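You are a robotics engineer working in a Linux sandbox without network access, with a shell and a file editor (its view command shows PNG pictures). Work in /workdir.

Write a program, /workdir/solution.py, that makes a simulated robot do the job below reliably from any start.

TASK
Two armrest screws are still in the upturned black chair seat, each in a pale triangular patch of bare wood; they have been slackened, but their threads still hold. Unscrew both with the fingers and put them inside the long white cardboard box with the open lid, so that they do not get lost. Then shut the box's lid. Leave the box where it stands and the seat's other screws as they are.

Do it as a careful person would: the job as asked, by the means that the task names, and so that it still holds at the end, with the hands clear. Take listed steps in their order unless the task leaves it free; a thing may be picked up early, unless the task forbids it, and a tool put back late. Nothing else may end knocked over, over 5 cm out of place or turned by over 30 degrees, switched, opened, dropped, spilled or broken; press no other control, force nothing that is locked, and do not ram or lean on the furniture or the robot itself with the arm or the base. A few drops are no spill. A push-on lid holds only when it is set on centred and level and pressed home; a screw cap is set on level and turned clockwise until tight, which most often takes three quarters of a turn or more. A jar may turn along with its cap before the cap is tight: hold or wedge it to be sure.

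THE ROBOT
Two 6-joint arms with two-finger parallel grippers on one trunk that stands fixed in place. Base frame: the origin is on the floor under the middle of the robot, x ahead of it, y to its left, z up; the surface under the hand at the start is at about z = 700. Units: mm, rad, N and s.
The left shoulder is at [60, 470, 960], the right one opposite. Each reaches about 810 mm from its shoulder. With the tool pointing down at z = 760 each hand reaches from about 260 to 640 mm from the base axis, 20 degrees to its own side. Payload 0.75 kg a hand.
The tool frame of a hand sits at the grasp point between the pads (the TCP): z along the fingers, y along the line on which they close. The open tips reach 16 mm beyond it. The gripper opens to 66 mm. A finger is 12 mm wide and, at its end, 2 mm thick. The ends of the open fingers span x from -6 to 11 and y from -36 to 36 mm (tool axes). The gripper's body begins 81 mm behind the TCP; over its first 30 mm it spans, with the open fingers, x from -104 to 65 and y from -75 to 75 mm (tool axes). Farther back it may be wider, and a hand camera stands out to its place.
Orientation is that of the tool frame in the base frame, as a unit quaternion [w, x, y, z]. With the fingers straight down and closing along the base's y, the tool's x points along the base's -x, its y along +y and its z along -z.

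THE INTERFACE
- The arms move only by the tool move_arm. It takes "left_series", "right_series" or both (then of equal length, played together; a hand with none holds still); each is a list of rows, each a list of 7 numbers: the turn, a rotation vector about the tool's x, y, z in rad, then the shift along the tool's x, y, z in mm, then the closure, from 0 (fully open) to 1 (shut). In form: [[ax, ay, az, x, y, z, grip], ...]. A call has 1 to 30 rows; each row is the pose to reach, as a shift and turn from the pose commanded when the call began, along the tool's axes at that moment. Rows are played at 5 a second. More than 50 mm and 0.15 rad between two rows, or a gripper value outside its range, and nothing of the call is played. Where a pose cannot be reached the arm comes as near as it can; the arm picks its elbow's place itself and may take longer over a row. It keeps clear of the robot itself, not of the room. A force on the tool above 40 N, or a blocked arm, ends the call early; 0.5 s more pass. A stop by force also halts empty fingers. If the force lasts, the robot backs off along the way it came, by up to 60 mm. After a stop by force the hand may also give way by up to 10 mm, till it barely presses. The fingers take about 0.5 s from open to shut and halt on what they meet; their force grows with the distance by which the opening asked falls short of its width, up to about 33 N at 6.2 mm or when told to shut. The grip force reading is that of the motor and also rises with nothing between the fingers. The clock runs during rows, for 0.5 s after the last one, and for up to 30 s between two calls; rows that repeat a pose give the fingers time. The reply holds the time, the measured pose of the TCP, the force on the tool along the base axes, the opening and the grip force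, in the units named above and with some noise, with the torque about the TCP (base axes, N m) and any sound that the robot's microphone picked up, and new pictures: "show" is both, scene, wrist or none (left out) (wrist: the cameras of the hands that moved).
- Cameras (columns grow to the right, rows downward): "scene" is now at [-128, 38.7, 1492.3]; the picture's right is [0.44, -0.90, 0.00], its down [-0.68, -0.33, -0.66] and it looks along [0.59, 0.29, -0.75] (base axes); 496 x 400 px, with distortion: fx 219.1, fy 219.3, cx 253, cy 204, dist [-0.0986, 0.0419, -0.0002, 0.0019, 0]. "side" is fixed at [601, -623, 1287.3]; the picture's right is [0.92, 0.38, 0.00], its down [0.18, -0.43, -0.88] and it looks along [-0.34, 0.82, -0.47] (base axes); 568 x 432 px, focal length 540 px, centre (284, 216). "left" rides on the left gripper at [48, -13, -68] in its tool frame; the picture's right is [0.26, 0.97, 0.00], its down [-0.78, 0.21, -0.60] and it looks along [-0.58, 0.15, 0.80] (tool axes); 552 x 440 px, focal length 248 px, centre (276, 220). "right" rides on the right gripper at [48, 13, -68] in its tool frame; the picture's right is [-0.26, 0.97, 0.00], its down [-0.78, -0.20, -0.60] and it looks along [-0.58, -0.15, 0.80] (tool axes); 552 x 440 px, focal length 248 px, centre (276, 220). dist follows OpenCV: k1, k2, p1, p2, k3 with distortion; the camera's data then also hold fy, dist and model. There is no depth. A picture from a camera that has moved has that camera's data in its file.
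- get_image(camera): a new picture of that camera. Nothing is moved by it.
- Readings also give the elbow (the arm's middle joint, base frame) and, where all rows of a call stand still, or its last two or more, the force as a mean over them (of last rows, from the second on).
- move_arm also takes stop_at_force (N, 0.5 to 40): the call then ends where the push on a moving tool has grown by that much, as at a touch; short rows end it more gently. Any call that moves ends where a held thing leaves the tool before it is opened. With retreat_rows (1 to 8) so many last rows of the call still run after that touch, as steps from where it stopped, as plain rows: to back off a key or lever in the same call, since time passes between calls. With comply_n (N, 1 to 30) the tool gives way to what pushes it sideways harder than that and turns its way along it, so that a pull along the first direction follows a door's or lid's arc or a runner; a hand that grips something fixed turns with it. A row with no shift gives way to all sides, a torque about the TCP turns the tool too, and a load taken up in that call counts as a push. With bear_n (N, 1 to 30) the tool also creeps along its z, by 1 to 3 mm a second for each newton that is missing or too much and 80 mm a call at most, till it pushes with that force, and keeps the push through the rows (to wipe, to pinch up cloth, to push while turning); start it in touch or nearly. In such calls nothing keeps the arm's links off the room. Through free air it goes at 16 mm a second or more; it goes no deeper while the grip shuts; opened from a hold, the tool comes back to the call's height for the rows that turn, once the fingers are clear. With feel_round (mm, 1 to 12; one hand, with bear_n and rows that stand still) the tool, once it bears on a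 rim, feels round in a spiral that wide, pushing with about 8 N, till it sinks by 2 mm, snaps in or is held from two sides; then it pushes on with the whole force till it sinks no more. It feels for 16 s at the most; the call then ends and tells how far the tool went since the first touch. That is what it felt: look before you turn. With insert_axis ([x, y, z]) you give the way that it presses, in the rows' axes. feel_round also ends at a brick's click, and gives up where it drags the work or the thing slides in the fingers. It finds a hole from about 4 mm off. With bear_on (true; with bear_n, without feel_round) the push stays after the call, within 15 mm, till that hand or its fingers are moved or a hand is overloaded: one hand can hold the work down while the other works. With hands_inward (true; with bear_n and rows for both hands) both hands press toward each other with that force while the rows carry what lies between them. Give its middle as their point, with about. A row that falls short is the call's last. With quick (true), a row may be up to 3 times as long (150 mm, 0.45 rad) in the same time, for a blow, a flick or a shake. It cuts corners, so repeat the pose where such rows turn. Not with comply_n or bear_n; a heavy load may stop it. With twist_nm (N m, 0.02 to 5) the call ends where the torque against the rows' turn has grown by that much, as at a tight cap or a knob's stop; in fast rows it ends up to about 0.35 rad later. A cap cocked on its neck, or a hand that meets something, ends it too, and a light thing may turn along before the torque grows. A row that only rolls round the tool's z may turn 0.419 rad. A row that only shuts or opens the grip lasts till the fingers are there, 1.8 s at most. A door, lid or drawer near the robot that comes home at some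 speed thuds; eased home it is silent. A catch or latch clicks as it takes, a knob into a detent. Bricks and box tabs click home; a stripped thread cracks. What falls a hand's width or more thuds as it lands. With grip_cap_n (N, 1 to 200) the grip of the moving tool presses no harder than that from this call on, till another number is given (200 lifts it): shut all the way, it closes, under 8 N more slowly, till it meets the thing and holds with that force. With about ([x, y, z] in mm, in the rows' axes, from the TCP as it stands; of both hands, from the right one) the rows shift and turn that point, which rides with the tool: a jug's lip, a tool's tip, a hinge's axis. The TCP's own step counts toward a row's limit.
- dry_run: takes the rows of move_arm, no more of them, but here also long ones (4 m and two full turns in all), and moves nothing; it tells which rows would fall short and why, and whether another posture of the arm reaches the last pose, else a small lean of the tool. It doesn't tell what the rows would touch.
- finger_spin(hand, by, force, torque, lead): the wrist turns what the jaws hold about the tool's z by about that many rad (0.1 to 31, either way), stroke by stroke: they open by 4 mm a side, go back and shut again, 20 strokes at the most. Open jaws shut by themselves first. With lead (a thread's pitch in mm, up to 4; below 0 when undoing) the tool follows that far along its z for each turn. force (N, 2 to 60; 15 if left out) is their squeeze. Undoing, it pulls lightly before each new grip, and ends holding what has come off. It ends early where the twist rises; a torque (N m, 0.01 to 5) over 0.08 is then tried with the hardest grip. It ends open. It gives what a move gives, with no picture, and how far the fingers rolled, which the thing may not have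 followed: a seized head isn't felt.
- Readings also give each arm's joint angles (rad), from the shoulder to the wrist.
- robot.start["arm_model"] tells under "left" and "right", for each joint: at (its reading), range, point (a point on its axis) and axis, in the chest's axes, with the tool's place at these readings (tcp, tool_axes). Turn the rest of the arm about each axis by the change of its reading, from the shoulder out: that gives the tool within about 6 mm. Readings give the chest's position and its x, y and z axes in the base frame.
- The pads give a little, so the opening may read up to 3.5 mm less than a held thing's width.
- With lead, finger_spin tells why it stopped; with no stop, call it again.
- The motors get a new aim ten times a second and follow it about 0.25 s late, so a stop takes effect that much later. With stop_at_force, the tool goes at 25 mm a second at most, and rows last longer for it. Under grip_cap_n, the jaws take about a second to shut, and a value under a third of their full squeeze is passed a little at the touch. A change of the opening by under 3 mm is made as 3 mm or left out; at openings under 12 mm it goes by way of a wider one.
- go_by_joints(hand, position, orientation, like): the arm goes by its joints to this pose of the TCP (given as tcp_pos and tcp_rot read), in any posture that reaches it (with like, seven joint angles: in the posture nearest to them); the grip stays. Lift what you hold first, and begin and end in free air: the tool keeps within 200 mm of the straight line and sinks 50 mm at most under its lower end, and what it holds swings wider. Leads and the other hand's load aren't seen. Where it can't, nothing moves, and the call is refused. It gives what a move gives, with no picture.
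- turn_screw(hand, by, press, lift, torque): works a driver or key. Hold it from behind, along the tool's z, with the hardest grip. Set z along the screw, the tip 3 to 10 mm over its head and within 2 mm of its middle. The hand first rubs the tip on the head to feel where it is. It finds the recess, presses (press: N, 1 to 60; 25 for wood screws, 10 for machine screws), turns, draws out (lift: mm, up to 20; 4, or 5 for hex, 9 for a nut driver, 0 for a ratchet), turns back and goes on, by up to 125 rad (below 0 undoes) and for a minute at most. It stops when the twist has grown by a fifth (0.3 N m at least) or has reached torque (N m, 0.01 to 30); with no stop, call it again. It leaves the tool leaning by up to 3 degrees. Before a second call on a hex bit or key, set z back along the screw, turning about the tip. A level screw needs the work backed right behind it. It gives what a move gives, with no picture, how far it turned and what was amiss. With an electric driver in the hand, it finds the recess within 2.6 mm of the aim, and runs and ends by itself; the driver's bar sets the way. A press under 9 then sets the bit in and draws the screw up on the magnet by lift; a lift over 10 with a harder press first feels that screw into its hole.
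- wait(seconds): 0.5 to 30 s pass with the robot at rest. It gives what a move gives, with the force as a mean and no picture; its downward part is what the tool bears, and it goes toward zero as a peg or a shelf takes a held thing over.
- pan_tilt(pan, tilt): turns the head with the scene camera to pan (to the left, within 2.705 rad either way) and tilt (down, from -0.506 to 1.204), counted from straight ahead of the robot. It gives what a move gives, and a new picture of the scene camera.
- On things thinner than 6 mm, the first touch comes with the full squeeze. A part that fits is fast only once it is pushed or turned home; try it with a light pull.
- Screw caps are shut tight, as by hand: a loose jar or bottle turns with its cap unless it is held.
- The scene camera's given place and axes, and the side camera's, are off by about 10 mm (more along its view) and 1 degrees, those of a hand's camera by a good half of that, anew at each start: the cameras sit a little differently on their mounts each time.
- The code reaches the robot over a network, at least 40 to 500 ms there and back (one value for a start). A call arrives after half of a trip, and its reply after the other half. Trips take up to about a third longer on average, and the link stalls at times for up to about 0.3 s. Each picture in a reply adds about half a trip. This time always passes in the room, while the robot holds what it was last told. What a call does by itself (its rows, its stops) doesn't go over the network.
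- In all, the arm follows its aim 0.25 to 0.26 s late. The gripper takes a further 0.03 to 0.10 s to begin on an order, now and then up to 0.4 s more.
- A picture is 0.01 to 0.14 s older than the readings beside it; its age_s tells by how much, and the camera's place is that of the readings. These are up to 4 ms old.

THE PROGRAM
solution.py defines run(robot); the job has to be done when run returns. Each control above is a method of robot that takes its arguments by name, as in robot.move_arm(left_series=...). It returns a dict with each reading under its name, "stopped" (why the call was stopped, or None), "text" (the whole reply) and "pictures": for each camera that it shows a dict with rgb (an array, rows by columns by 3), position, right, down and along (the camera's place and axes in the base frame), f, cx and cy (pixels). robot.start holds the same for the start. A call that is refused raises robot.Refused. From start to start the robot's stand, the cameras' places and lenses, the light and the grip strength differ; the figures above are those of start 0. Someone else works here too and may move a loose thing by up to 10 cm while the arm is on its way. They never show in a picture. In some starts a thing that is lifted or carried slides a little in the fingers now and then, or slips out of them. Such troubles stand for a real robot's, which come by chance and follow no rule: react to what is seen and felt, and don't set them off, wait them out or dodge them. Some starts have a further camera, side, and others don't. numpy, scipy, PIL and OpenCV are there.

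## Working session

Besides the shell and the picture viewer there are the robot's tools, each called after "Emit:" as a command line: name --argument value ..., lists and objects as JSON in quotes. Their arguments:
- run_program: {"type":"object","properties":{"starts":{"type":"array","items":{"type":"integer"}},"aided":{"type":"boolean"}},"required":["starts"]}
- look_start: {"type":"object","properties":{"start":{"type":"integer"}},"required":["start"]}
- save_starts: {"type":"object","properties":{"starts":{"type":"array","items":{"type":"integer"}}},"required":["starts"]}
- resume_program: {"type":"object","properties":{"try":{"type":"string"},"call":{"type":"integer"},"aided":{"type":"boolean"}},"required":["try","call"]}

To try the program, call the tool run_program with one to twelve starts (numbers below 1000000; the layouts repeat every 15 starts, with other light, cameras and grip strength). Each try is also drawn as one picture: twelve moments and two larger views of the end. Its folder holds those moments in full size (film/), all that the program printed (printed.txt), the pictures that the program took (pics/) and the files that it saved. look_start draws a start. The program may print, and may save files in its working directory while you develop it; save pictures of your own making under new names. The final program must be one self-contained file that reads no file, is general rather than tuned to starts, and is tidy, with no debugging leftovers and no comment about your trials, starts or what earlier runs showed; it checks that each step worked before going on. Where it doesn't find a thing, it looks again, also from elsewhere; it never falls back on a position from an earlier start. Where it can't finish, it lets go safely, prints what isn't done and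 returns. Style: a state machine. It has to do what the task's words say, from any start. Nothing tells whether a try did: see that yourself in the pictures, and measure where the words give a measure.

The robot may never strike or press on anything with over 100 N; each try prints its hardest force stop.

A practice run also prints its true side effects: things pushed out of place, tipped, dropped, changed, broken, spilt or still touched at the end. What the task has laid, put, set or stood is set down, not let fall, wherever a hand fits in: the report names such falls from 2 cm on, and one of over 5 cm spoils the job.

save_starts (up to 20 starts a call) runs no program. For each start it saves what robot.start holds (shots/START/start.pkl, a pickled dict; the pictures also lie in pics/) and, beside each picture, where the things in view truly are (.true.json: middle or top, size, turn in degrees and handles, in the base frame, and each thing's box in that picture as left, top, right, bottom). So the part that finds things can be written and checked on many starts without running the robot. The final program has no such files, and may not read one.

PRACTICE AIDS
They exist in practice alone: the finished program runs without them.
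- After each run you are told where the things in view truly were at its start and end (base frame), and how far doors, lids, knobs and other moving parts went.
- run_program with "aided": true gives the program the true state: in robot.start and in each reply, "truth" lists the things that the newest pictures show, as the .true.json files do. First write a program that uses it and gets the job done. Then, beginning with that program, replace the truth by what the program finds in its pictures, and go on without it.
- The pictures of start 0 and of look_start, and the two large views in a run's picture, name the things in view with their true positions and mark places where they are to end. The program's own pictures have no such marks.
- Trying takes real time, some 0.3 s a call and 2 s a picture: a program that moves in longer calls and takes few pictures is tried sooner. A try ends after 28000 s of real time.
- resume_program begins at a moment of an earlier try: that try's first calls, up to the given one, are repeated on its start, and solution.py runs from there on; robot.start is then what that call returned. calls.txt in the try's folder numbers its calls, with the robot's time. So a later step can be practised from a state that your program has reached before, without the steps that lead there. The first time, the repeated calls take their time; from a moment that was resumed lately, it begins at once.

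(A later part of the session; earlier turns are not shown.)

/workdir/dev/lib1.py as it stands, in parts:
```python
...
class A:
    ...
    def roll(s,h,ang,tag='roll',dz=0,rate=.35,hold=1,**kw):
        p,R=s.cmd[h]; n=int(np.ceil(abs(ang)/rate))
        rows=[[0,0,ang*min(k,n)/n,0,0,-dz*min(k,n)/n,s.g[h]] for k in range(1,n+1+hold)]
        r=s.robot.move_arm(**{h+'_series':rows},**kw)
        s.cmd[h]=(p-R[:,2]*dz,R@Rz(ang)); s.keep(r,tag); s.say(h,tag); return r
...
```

View /workdir/m.png

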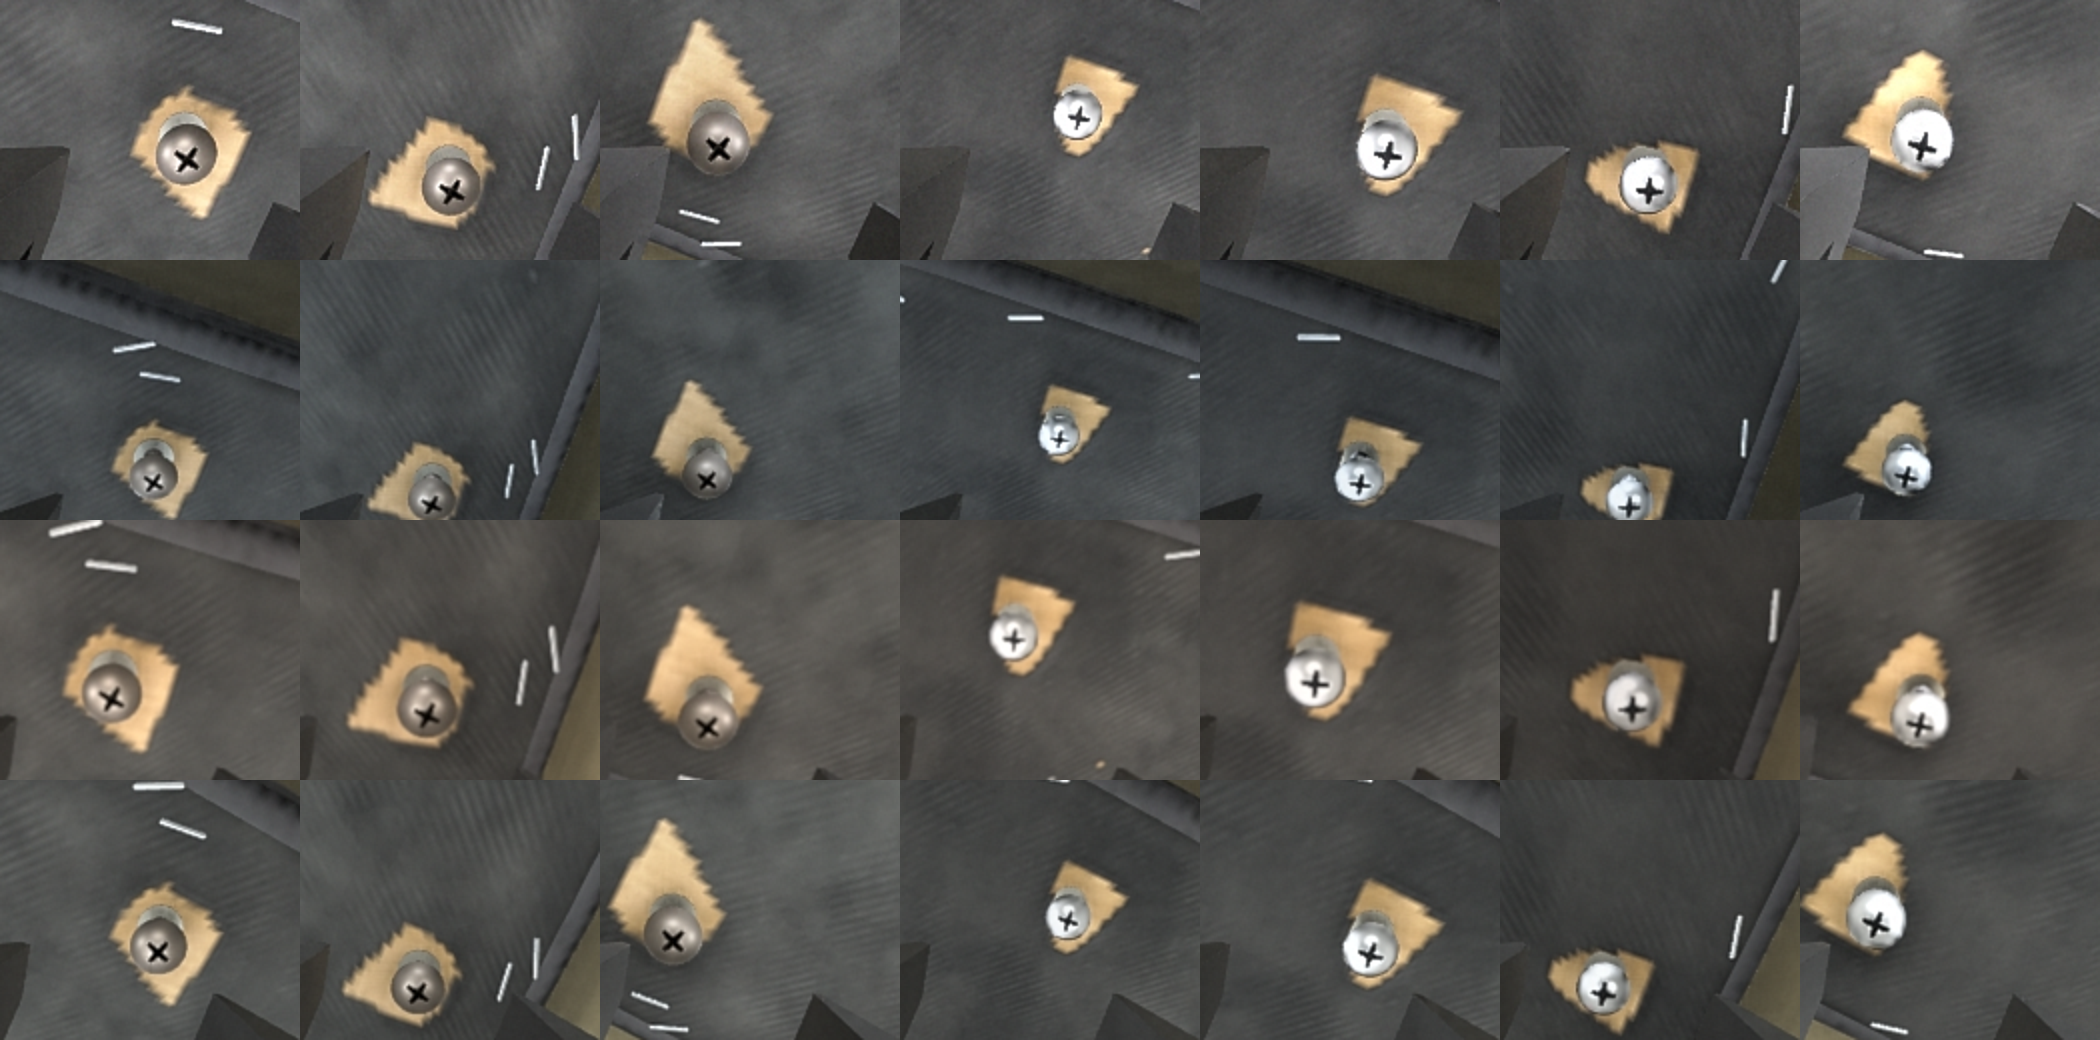

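```bash
mkdir -p /workdir/src; cd /workdir; cat > src/10_base.py <<'E'
"""Unscrew the two armrest screws by hand, lay them in the white box and shut its lid."""
import cv2
import numpy as np
from scipy.ndimage import gaussian_filter, map_coordinates
from scipy.optimize import least_squares
from scipy.spatial.transform import Rotation

UP = np.array([0.0, 0.0, 1.0])
DOWN = np.diag([-1.0, 1.0, -1.0])  # fingers down, closing along the base's y
TIP = 16.0                         # fingertips beyond the TCP
FULL_OPEN = 66.0


def turn(vector):
    return Rotation.from_rotvec(vector).as_matrix()


def turn_of(matrix):
    return Rotation.from_matrix(matrix).as_rotvec()


def unit(vector):
    return vector / np.linalg.norm(vector, axis=-1, keepdims=True)


def wrap(angle, period=2 * np.pi):
    return (angle + period / 2) % period - period / 2


def sample(image, pixels):
    """Values of a one-channel image at pixel coordinates (pixel middles at 0.5)."""
    return map_coordinates(image, [pixels[..., 1] - 0.5, pixels[..., 0] - 0.5], order=1, mode="nearest")


class Camera:
    """A picture with the place and axes (columns: right, down, along) it was taken from."""

    def __init__(self, picture, position=None, axes=None):
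        self.picture = picture
        self.rgb = np.asarray(picture["rgb"])
        self.position = np.array(picture["position"], float) if position is None else position
        self.axes = np.array([picture[k] for k in ("right", "down", "along")], float).T if axes is None else axes
        self.focal = np.array([picture["f"], picture.get("fy") or picture["f"]])
        self.centre = np.array([picture["cx"], picture["cy"]])
        self.dist = picture.get("dist")

    def project(self, points):
        local = (points - self.position) @ self.axes
        xy = local[..., :2] / np.maximum(local[..., 2:], 1e-3)
        if self.dist is not None:
            k1, k2, p1, p2, k3 = self.dist
            x, y = xy[..., 0], xy[..., 1]
            r2 = x * x + y * y
            radial = 1 + r2 * (k1 + r2 * (k2 + r2 * k3))
            xy = np.stack([x * radial + 2 * p1 * x * y + p2 * (r2 + 2 * x * x),
                           y * radial + 2 * p2 * x * y + p1 * (r2 + 2 * y * y)], -1)
        return xy * self.focal + self.centre

    def rays(self, pixels):
        xy = (np.asarray(pixels, float) - self.centre) / self.focal
        if self.dist is not None:
            flat = cv2.undistortPoints(xy.reshape(-1, 1, 2), np.eye(3), np.array(self.dist, float))
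            xy = flat.reshape(xy.shape)
        return unit(np.concatenate([xy, np.ones_like(xy[..., :1])], -1) @ self.axes.T)

    def on_level(self, pixels, z):
        rays = self.rays(pixels)
        return self.position + rays * ((z - self.position[2]) / np.minimum(rays[..., 2:], -1e-3))

    def sees(self, pixels, margin=2):
        size = np.array(self.rgb.shape[1::-1])
        return np.all((pixels > margin) & (pixels < size - margin), axis=-1)

    def grey(self, blur=0.6):
        return gaussian_filter(self.rgb.astype(np.float32).mean(2), blur)


class Plan:
    """A level square of the room, as a grid on which pictures are laid out from above."""

    def __init__(self, middle, reach, step):
        self.middle, self.step = np.array(middle, float), step
        self.half = int(round(reach / step))
        index = np.arange(2 * self.half + 1)
        self.grid = self.point(np.stack(np.meshgrid(index, index), -1))

    def point(self, cells):
        xy = (np.asarray(cells, float) - self.half) * self.step
        return self.middle + np.concatenate([xy, np.zeros_like(xy[..., :1])], -1)

    def cell(self, points):
        return (np.asarray(points)[..., :2] - self.middle[:2]) / self.step + self.half

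    def lay(self, camera, image):
        pixels = np.clip(camera.project(self.grid), -50, 5000).astype(np.float32) - 0.5
        return cv2.remap(image, pixels[..., 0], pixels[..., 1], cv2.INTER_LINEAR)


E
cat > src/20_fingers.py <<'E'
# ---------------------------------------------------------------- the hand camera's mount

# Outline of a fingertip as the hand camera sees it (tool x, distance from the pad's face, tool z).
FINGER_OUTLINE = np.array([[11.0, 14.4, -14], [5, 1.6, TIP], [5, 0, TIP], [-5, 0, TIP], [-16.1, 3.1, -14]])


def finger_outline(width):
    """Points on both fingers' outlines in the tool frame, the way each runs there, and its side."""
    points, ways, sides = [], [], []
    for side in (-1, 1):
        corners = FINGER_OUTLINE.copy()
        corners[:, 1] = side * (corners[:, 1] + width / 2)
        for k, count, first, last in ((0, 14, 0.0, 0.94), (2, 5, 0.2, 0.8), (3, 14, 0.06, 1.0)):
            way = corners[k + 1] - corners[k]
            points += [corners[k] + t * way for t in np.linspace(first, last, count)]
            ways += [unit(way)] * count
            sides += [side] * count
    return np.array(points), np.array(ways), np.array(sides)


def edge_normals(camera, points, ways):
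    """Pixels of points on straight edges, and the edges' normals in the picture."""
    pixels = camera.project(points)
    along = unit(camera.project(points + 0.5 * ways) - pixels)
    return pixels, np.stack([along[..., 1], -along[..., 0]], -1)


def snap_to_edge(grey, pixels, normals, reach, signed=True):
    """The strongest step (to brighter, if signed) along each normal, and its strength."""
    steps = np.arange(-reach - 2, reach + 2.01, 0.25)
    values = sample(grey, pixels[:, None] + steps[None, :, None] * normals[:, None])
    rise = values[:, 8:] - values[:, :-8]
    rise = rise if signed else abs(rise)
    best = rise[:, 4:-4].argmax(1) + 4
    near = np.take_along_axis(rise, best[:, None] + np.arange(-4, 5), 1)
    weight = np.clip(near - 0.4 * near[:, 4:5], 0, None) + 1e-6
    offset = steps[4:-4][best] + (weight * np.arange(-4, 5) * 0.25).sum(1) / weight.sum(1)
    return pixels + offset[:, None] * normals, near[:, 4]


def fit_mount(shots, position, axes):
    """The camera's true place and axes in the tool frame, from (picture, opening) pairs that
    show the dark fingers before something bright. None if the fingers aren't made out."""
    shifts = np.stack(np.meshgrid(*[np.arange(-27, 27.1, 1.5)] * 3), -1).reshape(-1, 3)
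    score, data = 0, []
    for picture, width in shots:
        camera = Camera(picture, position, axes)
        grey = camera.grey()
        points, ways, sides = finger_outline(width)
        near = points[:, 2] > 4
        outward = (edge_normals(camera, points, ways)[1] * -sides[:, None])[near]
        pixels = camera.project(points[near][None] - shifts[:, None])
        score = score + (sample(grey, pixels + 4 * outward) - sample(grey, pixels - 4 * outward)).sum(1)
        data.append((picture, grey, points, ways, sides))

    def placed(picture, x):
        return Camera(picture, position + x[:3], turn(x[3:]) @ axes)

    x = np.r_[shifts[score.argmax()], 0, 0, 0]
    for reach in (9, 5, 3, 2):
        seen = []
        for picture, grey, points, ways, sides in data:
            pixels, normals = edge_normals(placed(picture, x), points, ways)
            edges, strength = snap_to_edge(grey, pixels, normals * -sides[:, None], reach)
            good = strength > 20
            seen.append((picture, points[good], ways[good], edges[good]))

        def misfit(x):
            parts = []
            for picture, points, ways, edges in seen:
                pixels, normals = edge_normals(placed(picture, x), points, ways)
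                parts.append(((edges - pixels) * normals).sum(1) / 0.3)
            return np.concatenate(parts + [x[:3] / 20, x[3:] / 0.008])

        fit = least_squares(misfit, x, loss="soft_l1", x_scale=[1, 1, 1, 0.01, 0.01, 0.01])
        x = fit.x
    agreeing = (abs(fit.fun[:-6]) < 2).sum() / sum(len(d[2]) for d in data)
    return (position + x[:3], turn(x[3:]) @ axes) if agreeing > 0.55 else None


E
cat > src/30_cross.py <<'E'
def find_cross(camera, near, reach):
    """The dark cross of a screw head within reach of a point, looked for on that point's level.
    Returns its pixel, its angle (of period 90 degrees) and its contrast."""
    plan = Plan(near, reach + 5, 0.25)
    image = np.log(plan.lay(camera, camera.grey(0.3)) + 12)
    image = cv2.GaussianBlur(image, (0, 0), 1.0)
    rim = int(5 / plan.step)
    size = image.shape[0] - 2 * rim

    def shifted(radius, angle):
        x, y = rim + np.array([np.cos(angle), np.sin(angle)]) * radius / plan.step
        return cv2.warpAffine(image, np.array([[1, 0, x], [0, 1, y]]), (size, size),
                              flags=cv2.INTER_LINEAR | cv2.WARP_INVERSE_MAP)

    angles = np.arange(12) * np.pi / 24
    strict, smooth = [], []
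    for angle in angles:
        quarters = angle + np.arange(4) * np.pi / 2
        arms = np.array([(shifted(1.0, a) + shifted(1.9, a)) / 2 for a in quarters])
        gaps = np.array([(shifted(2.4, a + np.pi / 4) + shifted(3.3, a + np.pi / 4)) / 2 for a in quarters])
        beside = np.minimum(gaps, np.roll(gaps, 1, 0))
        strict.append(np.minimum((beside - arms).min(0), gaps.min(0) - shifted(0, 0)))
        smooth.append(gaps.mean(0) - arms.mean(0))
    score = np.array(strict) + 0.3 * np.minimum(smooth, 2 * np.array(strict))
    k, row, col = np.unravel_index(score.argmax(), score.shape)
    rows, cols = slice(max(row - 3, 0), row + 4), slice(max(col - 3, 0), col + 4)
    local = np.array(smooth)[:, rows, cols]
    weight = np.clip(local - 0.85 * local.max(), 0, None) + 1e-9
    index = np.mgrid[rows.start:rows.start + local.shape[1], cols.start:cols.start + local.shape[2]]
    row_col = (index * weight.sum(0)).sum((1, 2)) / weight.sum()
    angle = np.angle((weight.sum((1, 2)) * np.exp(4j * angles)).sum()) / 4
    return camera.project(plan.point(row_col[::-1] + rim)), angle, float(strict[k][row, col])


E
cat > dev/common.py <<'E'
import glob,pickle,sys
src=''.join(open(f).read() for f in sorted(glob.glob('/workdir/src/*.py')))
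exec(compile(src,'src','exec'))
np.set_printoptions(precision=2,suppress=True,linewidth=200)
def rot(q): return Rotation.from_quat([*q[1:],q[0]]).as_matrix()
def nominal(r):
    c=Camera(r['pictures']['left']); R=rot(r['left_tcp_rot']); return R.T@(c.position-r['left_tcp_pos']),R.T@c.axes
SHIFT=lambda L:np.array([t['centre'] for t in L[0][1]['truth'] if t['name']=='long white box'][0])-[350,-80,742]
E
cat > dev/t1.py <<'E'
exec(open('dev/common.py').read())
import time
mounts={}
for s in [0,1,2,3,4,5,6,7,8,9,10,14]:
    L=dict(pickle.load(open(f'runs/004_start{s}/log.pkl','rb')))
    p,ax=nominal(L['box66']); t=time.time()
    m=fit_mount([(L[k]['pictures']['left'],L[k]['left_grip_width']) for k in ('box66','box0.4')],p,ax)
    m1=fit_mount([(L[k]['pictures']['left'],L[k]['left_grip_width']) for k in ('box0.4',)],p,ax)
    print(s,m[0]-p,np.degrees(turn_of(m[1]@ax.T)),m1[0]-m[0],round(time.time()-t,1)); mounts[s]=m
pickle.dump(mounts,open('dev/mounts.pkl','wb'))
for s in [0,3,9,14]:
    L=pickle.load(open(f'runs/005_start{s}/log.pkl','rb')); sh=SHIFT(L)
    V=[r for t,r in L[1:] if r.get('pictures')]
    obs=[]
    for i,r in enumerate(V):
        R=rot(r['left_tcp_rot']); c=Camera(r['pictures']['left'],r['left_tcp_pos']+R@mounts[s][0],R@mounts[s][1])
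        h=np.array([286.8,310 if i<9 else 195,772])+sh
        px,a,sc=find_cross(c,h,28)
        obs.append((c,px)); print(s,i,r['left_tcp_pos'][2],(c.on_level(px,772)-h)[:2],round(np.degrees(a)),round(sc,2),end=' | ')
    print()
    for idx in ([4,5,6,7,8],[11,12,13,14]):
        Am=0;b=0
        for i in idx:
            c,px=obs[i]; d=c.rays(px); P=np.eye(3)-np.outer(d,d); Am=Am+P; b=b+P@c.position
        X=np.linalg.solve(Am,b); print('  tri',X-sh,[np.round((obs[i][0].on_level(obs[i][1],X[2])-X)[:2],1) for i in idx])
E
python3 dev/t1.py
```

```text
0 [-17.04  -2.21  10.26] [-0.22 -0.2   0.16] [-0.06 -0.22  0.02] 0.6
1 [-3.1   3.11  6.6 ] [ 0.29  0.02 -0.22] [-0.3  -0.94  0.26] 0.5
2 [-0.4  -3.22 -4.72] [-0.73 -0.33  0.31] [-0.56 -0.84  0.25] 0.4
3 [ 5.56 -3.47 -8.36] [ 0.54  0.43 -0.25] [-0.42 -0.83  0.  ] 0.4
4 [-7.13 -3.53  2.78] [-0.02  0.32 -0.49] [-0.19 -0.59  0.06] 0.5
5 [-10.64   5.47   5.62] [-0.42  0.34 -0.06] [-0.05 -0.34  0.06] 0.4
6 [-8.88  6.86  3.81] [-0.13  0.33 -1.08] [ 0.09 -0.19 -0.68] 0.4
7 [-0.    4.03 -0.43] [0.61 0.46 0.01] [-0.24 -1.2   0.09] 0.4
8 [-6.37  1.73  7.13] [ 0.01  0.3  -0.37] [-0.24 -0.66 -0.01] 0.4
9 [-7.72  3.69 11.74] [-0.45 -0.39 -0.31] [-0.21 -0.51  0.01] 0.5
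10 [ 3.19  7.27 -0.15] [ 0.11 -0.02 -0.41] [-0.12 -0.75 -0.1 ] 0.4
14 [-9.73  2.08  2.67] [-0.38 -0.6  -0.74] [-0.06 -0.23 -0.09] 0.4
0 0 899.5 [5.63 9.56] -19 0.86 | 0 1 857.9 [4.69 7.37] -18 1.27 | 0 2 825.5 [3.81 5.2 ] -18 1.39 | 0 3 824.2 [3.87 5.1 ] -18 1.6 | 0 4 819.5 [4.08 4.96] -19 1.48 | 0 5 818.6 [1.08 7.95] -18 1.38 | 0 6 818.1 [1.03 1.83] -19 1.67 | 0 7 818.0 [-2.11  4.48] -18 1.42 | 0 8 817.8 [4.1 4.8] -19 1.42 | 0 9 902.4 [7.71 9.79] 7 0.67 | 0 10 855.6 [6.26 7.31] 6 0.89 | 0 11 819.5 [5.2  5.42] 5 1.09 | 0 12 818.6 [2.79 8.62] 8 1.13 | 0 13 817.9 [2.5 2.7] 10 1.3 | 0 14 817.7 [-0.31  5.2 ] 7 1.16 | 
  tri [287.85 314.12 779.97] [array([ 0.6, -0.8]), array([1.1, 0.8]), array([-1.4, -0.3]), array([-0.8,  1.4]), array([ 0.5, -1. ])]
  tri [289.24 200.09 779.34] [array([ 0.5, -1.2]), array([1.3, 0.7]), array([-1.2, -0.6]), array([-0.7,  1.1])]
3 0 898.7 [1.31 6.98] -17 0.56 | 3 1 856.8 [2.17 5.15] -18 0.76 | 3 2 825.5 [3.18 4.23] -18 1.0 | 3 3 825.4 [3.14 3.97] -18 0.9 | 3 4 819.7 [3.37 3.9 ] -18 0.91 | 3 5 818.9 [0.38 6.94] -15 1.0 | 3 6 818.0 [0.34 1.04] -17 0.98 | 3 7 818.0 [-2.87  3.62] -16 1.0 | 3 8 818.0 [3.22 3.95] -17 1.02 | 3 9 902.8 [3.32 8.28] 1 0.43 | 3 10 856.3 [3.95 6.39] 6 0.57 | 3 11 820.1 [4.27 5.09] 7 0.75 | 3 12 818.6 [1.77 7.93] 9 0.82 | 3 13 818.2 [1.38 1.93] 9 1.17 | 3 14 818.0 [-1.58  4.59] 9 0.87 | 
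  tri [287.04 313.52 778.11] [array([ 0.4, -0.7]), array([0.8, 0.4]), array([-1., -0.]), array([-0.5,  1.1]), array([ 0.2, -0.7])]
  tri [288.12 199.67 777.98] [array([ 0.3, -0.7]), array([1. , 0.2]), array([-1. , -0.3]), array([-0.4,  0.8])]
9 0 895.7 [4.59 0.1 ] -17 0.51 | 9 1 855.8 [ 4.2  -0.28] -16 0.67 | 9 2 826.6 [ 3.57 -0.42] -16 0.91 | 9 3 821.1 [ 3.48 -0.41] -16 1.01 | 9 4 819.5 [ 3.31 -0.59] -16 0.98 | 9 5 818.7 [0.6  2.78] -13 0.92 | 9 6 818.4 [ 0.55 -3.49] -14 0.82 | 9 7 818.3 [-2.69 -0.63] -14 0.83 | 9 8 818.3 [ 3.16 -0.42] -15 1.0 | 9 9 893.2 [ 4.48 -1.05] 6 0.42 | 9 10 857.2 [ 3.82 -1.57] 9 0.62 | 9 11 820.8 [ 3.26 -1.47] 9 0.85 | 9 12 819.5 [0.78 1.54] 10 0.8 | 9 13 818.7 [ 0.49 -4.25] 11 0.81 | 9 14 818.4 [-2.73 -1.5 ] 11 0.67 | 
  tri [287.23 309.5  778.98] [array([ 0.2, -0.7]), array([0.7, 0.4]), array([-0.6, -0.1]), array([-0.3,  0.9]), array([-0.1, -0.5])]
  tri [287.27 193.77 778.82] [array([ 0.3, -0.8]), array([0.9, 0. ]), array([-0.7, -0.2]), array([-0.5,  0.9])]
14 0 903.2 [ 3.23 17.11] -25 0.69 | 14 1 853.5 [ 3.01 10.95] -26 0.94 | 14 2 824.2 [2.78 7.4 ] -26 1.35 | 14 3 823.1 [2.53 6.91] -26 1.2 | 14 4 818.6 [2.86 6.35] -26 1.26 | 14 5 818.1 [-0.39  9.53] -24 1.25 | 14 6 817.7 [-0.51  2.87] -26 1.3 | 14 7 817.5 [-4.01  5.43] -24 1.24 | 14 8 817.1 [2.38 6.01] -26 1.21 | 14 9 892.6 [ 8.23 16.84] -4 0.61 | 14 10 855.6 [ 7.58 12.95] -3 0.83 | 14 11 821.0 [6.38 9.39] -2 1.02 | 14 12 818.0 [ 3.19 11.82] 1 1.18 | 14 13 817.3 [3.   5.08] 3 1.25 | 14 14 817.2 [-0.22  7.85] 0 1.29 | 
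  tri [286.2  315.32 780.63] [array([ 0.4, -0.3]), array([0.8, 0.4]), array([-0.9, -0. ]), array([-0.3,  0.7]), array([-0.2, -0.7])]
  tri [289.6  202.84 780.91] [array([ 0.4, -0.1]), array([ 0.8, -0.1]), array([-1.1, -0.3]), array([-0.1,  0.5])]
```

```bash
cd /workdir; cat > dev/t2.py <<'E'
exec(open('dev/common.py').read())
mounts=pickle.load(open('dev/mounts.pkl','rb'))
def tri(obs):
    Am=0;b=0
    for c,px in obs:
        d=c.rays(px); P=np.eye(3)-np.outer(d,d); Am=Am+P; b=b+P@c.position
    return np.linalg.solve(Am,b)
out=[]
for s in mounts:
    L=pickle.load(open(f'runs/004_start{s}/log.pkl','rb')); sh=SHIFT(L)
    V=[r for t,r in L if t.startswith('roll')]
    def cam(r,d=np.zeros(3)):
        R=rot(r['left_tcp_rot']); return Camera(r['pictures']['left'],r['left_tcp_pos']+R@(mounts[s][0]+d),R@mounts[s][1])
    px=[[find_cross(cam(r),np.array([286.8,y,779])+sh,38) for r in V] for y in (195,310)]
    def res(x):
        d=np.r_[x[:2],0]; o=[]
        for j in range(2):
            X=x[2+3*j:5+3*j]
            o+=[cam(r,d).project(X)-p[0] for r,p in zip(V,px[j])]
        return np.r_[np.ravel(o),(np.linalg.norm(x[2:5]-x[5:8])-115)*5]
    o=least_squares(res,np.r_[0,0,np.array([286.8,195,779])+sh,np.array([286.8,310,779])+sh],loss='soft_l1')
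    print(s,o.x[:2],o.x[2:5]-sh,o.x[5:]-sh,abs(o.fun).max().round(1),np.min([[p[2] for p in q] for q in px],1)); out.append(o.x[:2])
print(np.median(out,0))
E
python3 dev/t2.py
```

```text
0 [ 3.13 -0.19] [290.78 207.63 767.34] [291.95 322.49 772.79] 0.4 [0.42 0.55]
1 [3.28 0.86] [274.19 192.47 771.77] [277.49 307.42 772.73] 31.0 [0.03 0.16]
2 [-2.18  1.43] [281.72 212.56 872.2 ] [289.79 296.8  794.33] 35.5 [0.16 0.56]
3 [2.02 0.29] [286.02 204.03 772.06] [285.13 319.   774.35] 0.3 [0.36 0.26]
4 [ 2.73 -0.16] [284.72 196.73 773.39] [285.5  311.72 771.96] 0.6 [0.47 0.44]
5 [ 2.63 -0.4 ] [294.6  197.12 769.43] [299.84 311.99 771.12] 0.3 [0.44 0.44]
6 [ 3.21 -0.79] [290.2  204.7  769.65] [296.86 319.43 774.07] 0.1 [0.48 0.41]
7 [ 2.71 -0.36] [284.72 189.66 775.41] [276.54 304.29 771.02] 0.5 [0.23 0.19]
8 [ 3.1 -0.6] [281.06 204.49 809.37] [284.58 312.34 769.59] 52.6 [0.13 0.49]
9 [-0.93  0.71] [287.42 218.96 869.14] [290.29 303.55 791.28] 42.3 [0.11 0.25]
10 [10.13 -0.9 ] [275.13 190.06 789.51] [270.55 301.87 763.  ] 55.1 [0.09 0.13]
14 [ 3.15 -0.75] [283.1  221.17 767.91] [296.12 335.09 776.77] 0.3 [0.45 0.4 ]
[ 2.92 -0.27]
```

```bash
cd /workdir
python3 - <<'E'
import re
p='src/20_fingers.py'; s=open(p).read()
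s=s.replace('''FINGER_OUTLINE = np.array([[11.0, 14.4, -14], [5, 1.6, TIP], [5, 0, TIP], [-5, 0, TIP], [-16.1, 3.1, -14]])''',
'''FINGER_OUTLINES = {-1: [[13.9, 14.8, -14], [7.9, 1.8, TIP], [7.9, 0, TIP], [-2.1, 0, TIP], [-13.1, 3.0, -14]],
                   1: [[14.0, 14.1, -14], [7.8, 1.4, TIP], [7.8, 0, TIP], [-2.0, 0, TIP], [-13.3, 3.2, -14]]}''')
s=s.replace('''    for side in (-1, 1):
        corners = FINGER_OUTLINE.copy()
''','''    for side, outline in FINGER_OUTLINES.items():
        corners = np.array(outline)
''')
open(p,'w').write(s)
E
python3 dev/t1.py | grep -v '|'
cat > src/60_hand.py <<'E'
# ---------------------------------------------------------------- moving a hand

class Trouble(Exception):
    """A step did not work out."""


class Hand:
    """One arm. Poses are in the frame of its readings; aim is the pose last commanded."""

    def __init__(self, robot, side):
        self.robot, self.side, self.reply = robot, side, robot.start
        self.aim, self.aim_axes = self.position, self.axes
        self.closure = 0.0
        camera = Camera(robot.start["pictures"][side])
        self.mount = (self.axes.T @ (camera.position - self.position), self.axes.T @ camera.axes)

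    def reading(self, name):
        return self.reply[f"{self.side}_{name}"]

    @property
    def position(self):
        return np.array(self.reading("tcp_pos"), float)

    @property
    def axes(self):
        w, x, y, z = self.reading("tcp_rot")
        return Rotation.from_quat([x, y, z, w]).as_matrix()

    @property
    def width(self):
        return self.reading("grip_width")

    @property
    def wrist(self):
        return self.reading("joint angles")[-1]

    def send(self, rows, **options):
        """Plays rows of (turn, shift) from the aim. False if the call ended early."""
        series = [[*map(float, w), *map(float, d), self.closure] for w, d in rows]
        self.reply = self.robot.move_arm(**{f"{self.side}_series": series}, **options)
        if self.reply["stopped"]:
            self.aim, self.aim_axes = self.position, self.axes
            return False
        w, d = rows[-1]
        self.aim, self.aim_axes = self.aim + self.aim_axes @ d, self.aim_axes @ turn(w)
        return True

    def play(self, poses, **options):
        for k in range(0, len(poses), 30):
            rows = [(turn_of(self.aim_axes.T @ axes), self.aim_axes.T @ (position - self.aim))
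                    for position, axes in poses[k:k + 30]]
            if not self.send(rows, **options):
                return False
        return True

    def move(self, position=None, axes=None, step=25.0, rest=1, **options):
        """A straight move, step mm to a row."""
        shift = np.zeros(3) if position is None else position - self.aim
        twist = np.zeros(3) if axes is None else turn_of(self.aim_axes.T @ axes)
        count = int(max(1, np.ceil(np.linalg.norm(shift) / step), np.ceil(np.linalg.norm(twist) / 0.12)))
        shares = list(np.arange(1, count + 1) / count) + [1.0] * rest
        return self.play([(self.aim + t * shift, self.aim_axes @ turn(t * twist)) for t in shares], **options)

    def settle(self, within=1.0, tries=3):
        """Overcomes the joints' friction by briefly aiming as far past the aim as the hand is short."""
        for _ in range(tries):
            short = np.clip(self.aim - self.position, -9, 9)
            if np.linalg.norm(short) < within:
                break
            lean = turn(np.clip(turn_of(self.aim_axes @ self.axes.T), -0.03, 0.03))
            self.play([(self.aim + short, lean @ self.aim_axes)] * 3 + [(self.aim, self.aim_axes)])

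    def roll(self, angle, rise=0.0, rate=0.3, **options):
        """Turns about the fingers' axis alone."""
        count = int(min(29, max(1, np.ceil(abs(angle) / rate))))
        shares = list(np.arange(1, count + 1) / count) + [1.0]
        return self.send([(np.array([0, 0, t * angle]), np.array([0, 0, -t * rise])) for t in shares], **options)

    def open_to(self, width, rows=3, **options):
        self.closure = float(np.clip(1 - width / FULL_OPEN, 0, 1))
        return self.move(rest=rows - 1, **options)

    def look(self):
        """A picture from the hand at rest, placed by the readings and the camera's mount."""
        self.move(rest=0, show="wrist")
        return Camera(self.reply["pictures"][self.side],
                      self.position + self.axes @ self.mount[0], self.axes @ self.mount[1])


E
cat > dev/spy.py <<'E'
import pickle as _pk, sys as _sys, traceback as _tb
np.set_printoptions(precision=1,suppress=True,linewidth=200)
_OUT=open('out.txt','w'); _LOG=[]; _KEEP=[]
def say(*a): print(*a,file=_OUT,flush=True)
def keep(tag,*a): _KEEP.append((tag,len(_LOG))+a)
class Spy:
    def __init__(s,robot): s._r=robot; s.start=robot.start; s.Refused=robot.Refused; _LOG.append(('start',{},robot.start))
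    def __getattr__(s,n):
        f=getattr(s._r,n)
        def g(**kw):
            r=f(**kw); _LOG.append((n,kw,r))
            fr=_sys._getframe(1); names=[]
            while fr and len(names)<6:
                if fr.f_code.co_name not in('send','play','run','_run','<module>'): names.append(fr.f_code.co_name)
                if fr.f_code.co_name=='_run': break
                fr=fr.f_back
            h='right' if 'right_series' in kw else 'left'
            extra=[l for l in r['text'].split('\n') if not l.startswith(('left','right','chest','head','time_s'))] if isinstance(r,dict) else r
            if isinstance(r,dict) and h+'_tcp_pos' in r:
                say(f"  #{len(_LOG)-1} {r['time_s']:.0f}s {'<'.join(names[:3])} {h[0]} {r[h+'_tcp_pos']} F{np.round(r[h+'_force']).astype(int)} w{r[h+'_grip_width']} f{r[h+'_finger_force']:.0f} q{r[h+'_joint angles'][-1]:.2f}",extra or '')
            else: say(f"  #{len(_LOG)-1} {n}",str(extra)[:300])
            return r
        return g
_run=run
def run(robot):
    try: _run(Spy(robot))
    except Exception:
        say(_tb.format_exc()); raise
    finally:
        _pk.dump(_LOG,open('log.pkl','wb')); _pk.dump(_KEEP,open('keep.pkl','wb'))
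E
cat > dev/e5.py <<'E'
def tri(obs):
    Am=0;b=0
    for c,px in obs:
        d=c.rays(px); P=np.eye(3)-np.outer(d,d); Am=Am+P; b=b+P@c.position
    return np.linalg.solve(Am,b)
def run(robot):
    T=robot.start['truth']
    sh=np.array([t for t in T if t['name']=='long white box'][0]['centre'])-[350,-80,742]
    L,R=Hand(robot,'left'),Hand(robot,'right')
    R.move(np.array([300,-330,1050.]),DOWN)
    L.move(np.array([340,-40,950.])+sh,DOWN)
    shots=[]
    for w in (66,40):
        L.open_to(w); shots.append((L.look().picture,L.width))
    L.mount=fit_mount(shots,*L.mount); say(L.mount[0])
    H=np.array([286.8,310,772])+sh
    L.move(H+[0,0,170]); L.move(H+[0,0,70]); L.settle()
    obs=[]
    for a in (0,1.5,-3):
        L.roll(a); c=L.look(); px,an,sc=find_cross(c,H,25); obs.append((c,px)); say(c.on_level(px,772),sc)
    H=tri(obs); say('head',H)
    L.open_to(26)
    L.move(H+[0,0,30],step=10); L.settle()
    obs=[]
    for a in (0,L.wrist+2.9):
        L.roll(a); c=L.look(); px,an,sc=find_cross(c,H,10); obs.append((c,px)); say(c.on_level(px,H[2]),sc)
    L.roll(-1.5); c=L.look(); px,an,sc=find_cross(c,H,10); obs.append((c,px)); L.roll(1.5)
    H=tri(obs); say('head',H)
    for k in range(7):
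        for it in range(3):
            L.move(H+[0,0,5],step=4); L.settle()
            c=L.look(); px,an,sc=find_cross(c,H,8); Hn=c.on_level(px,H[2]); say('see',Hn,np.degrees(an),sc,'off',Hn-L.position)
            H=Hn
            if np.linalg.norm((H-L.position)[:2])<1.2: break
        L.open_to(0,rows=5,grip_cap_n=25)
        c=L.look(); px,an,sc=find_cross(c,H,8); say('gripped',c.on_level(px,H[2]),np.degrees(an),sc)
        for j in range(4):
            L.roll(-1.44,rise=.25)
        c=L.look(); px,an,sc=find_cross(c,H,8); say('turned',c.on_level(px,H[2]),np.degrees(an),sc)
        if L.width<4: say('lost'); break
        a0=L.aim.copy(); z0=L.position[2]
        for dz in (6,10,13):
            L.move(a0+[0,0,dz],step=4,rest=2); say('pull',dz,L.position[2]-z0)
        c=L.look(); say([t for t in L.reply['truth'] if t['name']=='armrest screw'])
        if L.position[2]-z0>5.5:
            L.move(a0+[0,0,40],step=5); L.look();  say([t for t in L.reply['truth'] if t['name']=='armrest screw']); break
        L.move(a0,step=5,rest=2)
        L.open_to(26)
        L.roll(L.wrist+2.9)
        H[2]+=.9
E
cat > dev/mk.sh <<'E'
#!/bin/bash
# mk.sh [experiment file]
cd /workdir
if [ -n "$1" ]; then cat $(ls src/*.py | grep -v src/9) $1 dev/spy.py > solution.py; else cat src/*.py dev/spy.py > solution.py; fi
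python3 -m py_compile solution.py
E
chmod +x dev/mk.sh; dev/mk.sh dev/e5.py
```

```text
0 [-13.97  -1.92  10.25] [-0.09 -0.31  0.29] [ 0.01 -0.03 -0.02] 0.6
1 [0.05 3.39 6.81] [ 0.31 -0.19 -0.01] [-0.02 -0.11  0.18] 0.5
2 [ 2.74 -2.63 -4.7 ] [-0.56 -0.42  0.6 ] [-0.28 -0.24  0.18] 0.4
3 [ 8.86 -2.97 -8.2 ] [0.63 0.23 0.02] [-0.05 -0.1  -0.08] 0.5
4 [-3.98 -3.14  2.84] [ 0.11  0.2  -0.28] [-0.02  0.02 -0.14] 0.5
5 [-7.58  5.91  5.66] [-0.24  0.24  0.15] [ 0.02 -0.03  0.04] 0.5
6 [-5.78  7.3   3.88] [ 0.03  0.19 -0.86] [ 0.2  0.2 -0.7] 0.5
7 [ 3.09  4.31 -0.28] [0.65 0.33 0.2 ] [ 0.07 -0.23  0.04] 0.5
8 [-3.25  2.13  7.22] [ 0.13  0.16 -0.15] [ 0.06  0.03 -0.07] 0.5
9 [-4.62  4.01 11.84] [-0.36 -0.54 -0.12] [0.11 0.21 0.01] 0.5
10 [6.23 7.55 0.07] [ 0.1  -0.14 -0.19] [ 0.2   0.23 -0.19] 0.5
14 [-6.58  2.51  2.75] [-0.21 -0.78 -0.55] [-0.    0.13 -0.16] 0.5
  tri [287.74 314.83 772.62] [array([ 0.1, -0. ]), array([0.1, 0.1]), array([-0.2, -0. ]), array([-0. ,  0.2]), array([ 0.1, -0.1])]
  tri [289.25 200.59 771.89] [array([-0.1, -0.2]), array([0.2, 0.3]), array([-0.2, -0.1]), array([0., 0.])]
  tri [287.01 313.95 772.5 ] [array([ 0.2, -0.1]), array([ 0., -0.]), array([-0.1,  0.1]), array([-0.1,  0.1]), array([ 0. , -0.1])]
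  tri [288.17 199.98 772.36] [array([-0.,  0.]), array([0.2, 0. ]), array([-0.2, -0.1]), array([-0.,  0.])]
  tri [287.09 309.62 772.46] [array([ 0. , -0.2]), array([0.1, 0.2]), array([ 0. , -0.1]), array([-0. ,  0.2]), array([-0.2, -0. ])]
  tri [287.12 193.7  772.24] [array([ 0. , -0.2]), array([ 0.2, -0.1]), array([-0.1, -0. ]), array([-0.2,  0.2])]
  tri [286.13 316.01 773.44] [array([0.3, 0.1]), array([0.2, 0.1]), array([-0.2,  0.1]), array([-0.1, -0. ]), array([-0.2, -0.2])]
  tri [289.74 203.52 773.61] [array([0.1, 0.5]), array([ 0.2, -0.2]), array([-0.4, -0.2]), array([ 0.2, -0.1])]
```

Emit:
run_program --starts '[0,14]' --aided true

```text
start 0: the program ran to its end; ended at 92 s after 57 calls; force stops 0; side effects: arm screw is still touched; picture: runs/006_start0/film.png
truly, at the start (base frame, mm): chair seat middle [463.0, 246.0, 728.0], turned -90.0 degrees; long white box lid middle [350.0, 29.0, 814.0], turned to 150.0 degrees (shut 0.0, open 150.0); armrest screw middle [287.0, 195.0, 762.0], turned -90.0 degrees; armrest screw middle [287.0, 310.0, 762.0], turned -90.0 degrees; plate screw middle [393.0, 160.0, 750.0], turned -90.0 degrees; plate screw middle [393.0, 365.0, 750.0], turned -90.0 degrees; long white box middle [350.0, -80.0, 742.0], turned 0.0 degrees; plate screw middle [535.0, 160.0, 750.0], turned -90.0 degrees; plate screw middle [535.0, 365.0, 750.0], turned -90.0 degrees
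truly, at the end (base frame, mm): chair seat middle [463.0, 250.0, 728.0], turned -91.0 degrees; long white box lid middle [350.0, 29.0, 814.0], turned to 150.0 degrees (shut 0.0, open 150.0); armrest screw middle [283.0, 321.0, 799.0], turned -120.0 degrees; plate screw middle [533.0, 163.0, 750.0], turned -91.0 degrees; tilt lock lever middle [566.0, 544.0, 721.0], slid to 0.0 (shut 0.0, open 20.0); long white box middle [350.0, -80.0, 742.0], turned 0.0 degrees
truly, parts that move: long white box lid turns from 0 (shut) to 150 (open) degrees: 150 at the start, 150 to 150 on the way, 150 at the end; tilt lock lever slides from 0 (shut) to 20 (open) mm: 0 at the start, 0 to 0 on the way, 0 at the end

start 14: the program ran to its end; ended at 91 s after 47 calls; force stops 0; side effects: arm screw is still touched; picture: runs/006_start14/film.png
truly, at the start (base frame, mm): chair seat middle [512.0, 296.0, 728.0], turned -90.0 degrees; long white box lid middle [400.0, 79.0, 814.0], turned to 150.0 degrees (shut 0.0, open 150.0); long white box middle [400.0, -30.0, 742.0], turned 0.0 degrees; corner screw middle [350.0, 126.0, 750.0], turned -90.0 degrees; armrest screw middle [337.0, 245.0, 762.0], turned -90.0 degrees; plate screw middle [443.0, 210.0, 750.0], turned -90.0 degrees; armrest screw middle [337.0, 360.0, 762.0], turned -90.0 degrees; plate screw middle [443.0, 415.0, 750.0], turned -90.0 degrees; plate screw middle [585.0, 210.0, 750.0], turned -90.0 degrees
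truly, at the end (base frame, mm): chair seat middle [512.0, 296.0, 728.0], turned -90.0 degrees; long white box lid middle [400.0, 79.0, 814.0], turned to 150.0 degrees (shut 0.0, open 150.0); armrest screw middle [332.0, 359.0, 798.0], turned -101.0 degrees; armrest screw middle [336.0, 245.0, 762.0], turned -90.0 degrees; plate screw middle [442.0, 415.0, 750.0], turned -90.0 degrees; plate screw middle [442.0, 210.0, 750.0], turned -90.0 degrees; plate screw middle [584.0, 415.0, 750.0], turned -90.0 degrees; plate screw middle [584.0, 210.0, 750.0], turned -90.0 degrees; tilt lock lever middle [616.0, 594.0, 721.0], slid to 0.0 (shut 0.0, open 20.0); long white box middle [400.0, -30.0, 742.0], turned 0.0 degrees
truly, parts that move: long white box lid turns from 0 (shut) to 150 (open) degrees: 150 at the start, 150 to 150 on the way, 150 at the end; tilt lock lever slides from 0 (shut) to 20 (open) mm: 0 at the start, 0 to 0 on the way, 0 at the end
```

```bash
cd /workdir; tail -n +18 runs/006_start0/out.txt | cut -c1-190; echo; tail -n +18 runs/006_start14/out.txt | grep -v '^  #' | cut -c1-120
```

```text
[287.4 316.1 772. ] 1.245162010192871
  #16 29s roll<_run_code<_run_module_as_main l [286.2, 321.7, 845.1] F[ 7 -3 -3] w39.9 f0 q2.08 
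  #17 30s move<look<_run_code l [286.2, 321.8, 845.1] F[ 7 -3 -3] w39.9 f0 q2.08 
[287.8 316.8 772. ] 1.4393932819366455
head [287.6 316.3 772.6]
  #18 32s move<open_to<_run_code l [286.1, 321.8, 845.1] F[ 8 -6 -2] w26.0 f0 q2.07 
  #19 34s move<_run_code<_run_module_as_main l [291.1, 325.1, 812.5] F[ 2 -3  7] w26.0 f0 q2.05 
  #20 35s settle<_run_code<_run_module_as_main l [288.3, 327.8, 803.0] F[ 10  -8 -11] w26.0 f0 q2.05 
  #21 37s settle<_run_code<_run_module_as_main l [286.7, 325.6, 804.1] F[  7  -6 -10] w26.0 f0 q2.06 
  #22 38s settle<_run_code<_run_module_as_main l [287.6, 326.1, 804.2] F[ 7 -6 -9] w26.0 f0 q2.06 
  #23 39s roll<_run_code<_run_module_as_main l [287.4, 326.4, 804.2] F[ 6 -6 -9] w26.0 f0 q2.06 
  #24 40s move<look<_run_code l [287.3, 326.5, 804.2] F[ 6 -5 -8] w26.0 f0 q2.06 
[286.9 314.1 772.6] 1.4110698699951172
  #25 45s roll<_run_code<_run_module_as_main l [286.5, 328.8, 804.4] F[ 9 -5 -6] w26.0 f0 q-2.91 
  #26 46s move<look<_run_code l [286.4, 328.9, 804.4] F[ 8 -6 -6] w26.0 f0 q-2.91 
[286.8 314.7 772.6] 1.5582265853881836
  #27 48s roll<_run_code<_run_module_as_main l [285.7, 328.7, 804.7] F[ 8 -3 -8] w26.0 f0 q-1.41 
  #28 48s move<look<_run_code l [285.6, 328.7, 804.7] F[ 7 -4 -8] w26.0 f0 q-1.41 
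  #29 50s roll<_run_code<_run_module_as_main l [285.5, 328.5, 804.9] F[ 6 -4 -5] w26.0 f0 q-2.90 
head [286.5 314.3 772. ]
  #30 53s move<_run_code<_run_module_as_main l [290.8, 324.0, 786.7] F[1 0 8] w26.0 f0 q-2.90 
  #31 54s settle<_run_code<_run_module_as_main l [284.3, 321.8, 777.7] F[  9 -15 -11] w27.1 f4 q-2.90 
  #32 56s settle<_run_code<_run_module_as_main l [284.8, 321.4, 778.7] F[  6 -13 -12] w26.9 f3 q-2.90 
  #33 57s settle<_run_code<_run_module_as_main l [285.0, 321.6, 778.8] F[  7 -14  -9] w27.1 f4 q-2.90 
  #34 58s move<look<_run_code l [285.1, 321.9, 778.8] F[  7 -14  -9] w27.1 f3 q-2.91 
see [286.5 313.5 772. ] -18.198887215743362 1.2133259773254395 off [ 1.4 -8.4 -6.8]
  #35 59s move<_run_code<_run_module_as_main l [285.2, 322.2, 778.7] F[  8 -12  -8] w27.1 f3 q-2.91 
  #36 61s settle<_run_code<_run_module_as_main l [286.8, 321.2, 779.7] F[ 10 -11  -8] w26.7 f2 q-2.89 
  #37 62s settle<_run_code<_run_module_as_main l [287.2, 321.3, 780.0] F[  8 -12  -5] w26.9 f2 q-2.90 
  #38 64s settle<_run_code<_run_module_as_main l [286.9, 321.2, 779.9] F[  8 -10  -4] w26.5 f1 q-2.89 
  #39 65s move<look<_run_code l [286.9, 321.3, 779.8] F[  9 -10  -6] w26.7 f2 q-2.89 
see [286.6 313.6 772. ] -18.132062976137536 1.2304630279541016 off [-0.3 -7.7 -7.8]
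  #40 66s move<_run_code<_run_module_as_main l [286.8, 321.4, 779.8] F[  8 -11  -5] w26.7 f2 q-2.89 
  #41 67s settle<_run_code<_run_module_as_main l [288.7, 320.5, 780.9] F[ 7 -6 -4] w26.2 f1 q-2.88 
  #42 69s settle<_run_code<_run_module_as_main l [288.2, 320.8, 780.7] F[ 7 -9 -7] w26.5 f1 q-2.89 
  #43 70s settle<_run_code<_run_module_as_main l [287.9, 320.8, 780.6] F[ 5 -6 -7] w26.2 f2 q-2.89 
  #44 71s move<look<_run_code l [287.8, 321.0, 780.6] F[ 4 -6 -6] w26.5 f1 q-2.89 
see [286.6 313.8 772. ] -18.21044458059009 1.3808326721191406 off [-1.2 -7.2 -8.6]
  #45 74s move<open_to<_run_code l [286.7, 319.4, 780.9] F[ 2 -5  1] w11.1 f22 q-2.89 
  #46 75s move<look<_run_code l [286.8, 319.8, 780.9] F[ 0 -7  0] w11.1 f22 q-2.89 
gripped [288.1 319.1 772. ] -18.4119807459638 1.1079754829406738
  #47 77s roll<_run_code<_run_module_as_main l [287.3, 318.9, 780.8] F[ 10 -13  -1] w11.1 f22 q-1.46 
  #48 78s roll<_run_code<_run_module_as_main l [288.6, 320.1, 781.5] F[ 6 -8 -6] w11.1 f22 q-0.02 
  #49 80s roll<_run_code<_run_module_as_main l [288.3, 321.1, 781.5] F[ 12 -12   1] w11.1 f23 q1.42 
  #50 82s roll<_run_code<_run_module_as_main l [287.1, 321.6, 781.4] F[ 8 -9 -2] w11.1 f21 q2.86 
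  #51 83s move<look<_run_code l [287.0, 321.6, 781.5] F[ 8 -8 -3] w11.1 f22 q2.86 
turned [287.5 320.8 772. ] 43.033648556876216 1.0698938369750977
  #52 85s move<_run_code<_run_module_as_main l [285.8, 324.1, 784.9] F[  8  -6 -12] w11.1 f22 q2.87 
pull 6 3.3999999999999773
  #53 86s move<_run_code<_run_module_as_main l [285.4, 324.6, 788.6] F[  8  -5 -12] w11.1 f22 q2.87 
pull 10 7.100000000000023
  #54 87s move<_run_code<_run_module_as_main l [284.4, 325.2, 791.3] F[  6  -4 -12] w11.1 f22 q2.87 
pull 13 9.799999999999955
  #55 88s move<look<_run_code l [284.3, 325.2, 791.4] F[  5  -4 -12] w11.1 f22 q2.87 
[{'name': 'armrest screw', 'centre': [285.0, 321.0, 772.0], 'size': [13.0, 13.0, 20.0], 'yaw': -120.0, 'tilt': 2, 'foot_top_z': [762.0, 782.0]}]
  #56 90s move<_run_code<_run_module_as_main l [282.5, 326.1, 817.8] F[ -1   1 -12] w11.1 f22 q2.87 
  #57 91s move<look<_run_code l [282.8, 325.9, 818.1] F[ -1   0 -11] w11.1 f22 q2.87 
[{'name': 'armrest screw', 'centre': [283.0, 322.0, 799.0], 'size': [13.0, 13.0, 20.0], 'yaw': -120.0, 'tilt': 2, 'foot_top_z': [789.0, 809.0]}]

[336.3 368.5 772. ] 1.300842523574829
[336.3 369.2 772. ] 1.0384278297424316
head [336.2 368.7 773. ]
[334.6 364.  773. ] 1.3629579544067383
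[334.8 364.  773. ] 1.3949365615844727
head [334.4 364.1 772.3]
see [335.3 361.6 772.3] -24.794303570757073 1.3787832260131836 off [ 0.3 -0.3 -4.4]
gripped [335.3 361.3 772.3] -23.51055993263736 1.2069034576416016
turned [334.6 361.5 772.3] -36.50399324528321 1.0835192203521729
pull 6 1.599999999999909
pull 10 4.2999999999999545
pull 13 7.0
[{'name': 'armrest screw', 'centre': [333.0, 360.0, 770.0], 'size': [13.0, 13.0, 20.0], 'yaw': -101.0, 'tilt': 7, 'foot_
[{'name': 'armrest screw', 'centre': [332.0, 359.0, 798.0], 'size': [13.0, 13.0, 20.0], 'yaw': -101.0, 'tilt': 7, 'foot_
```

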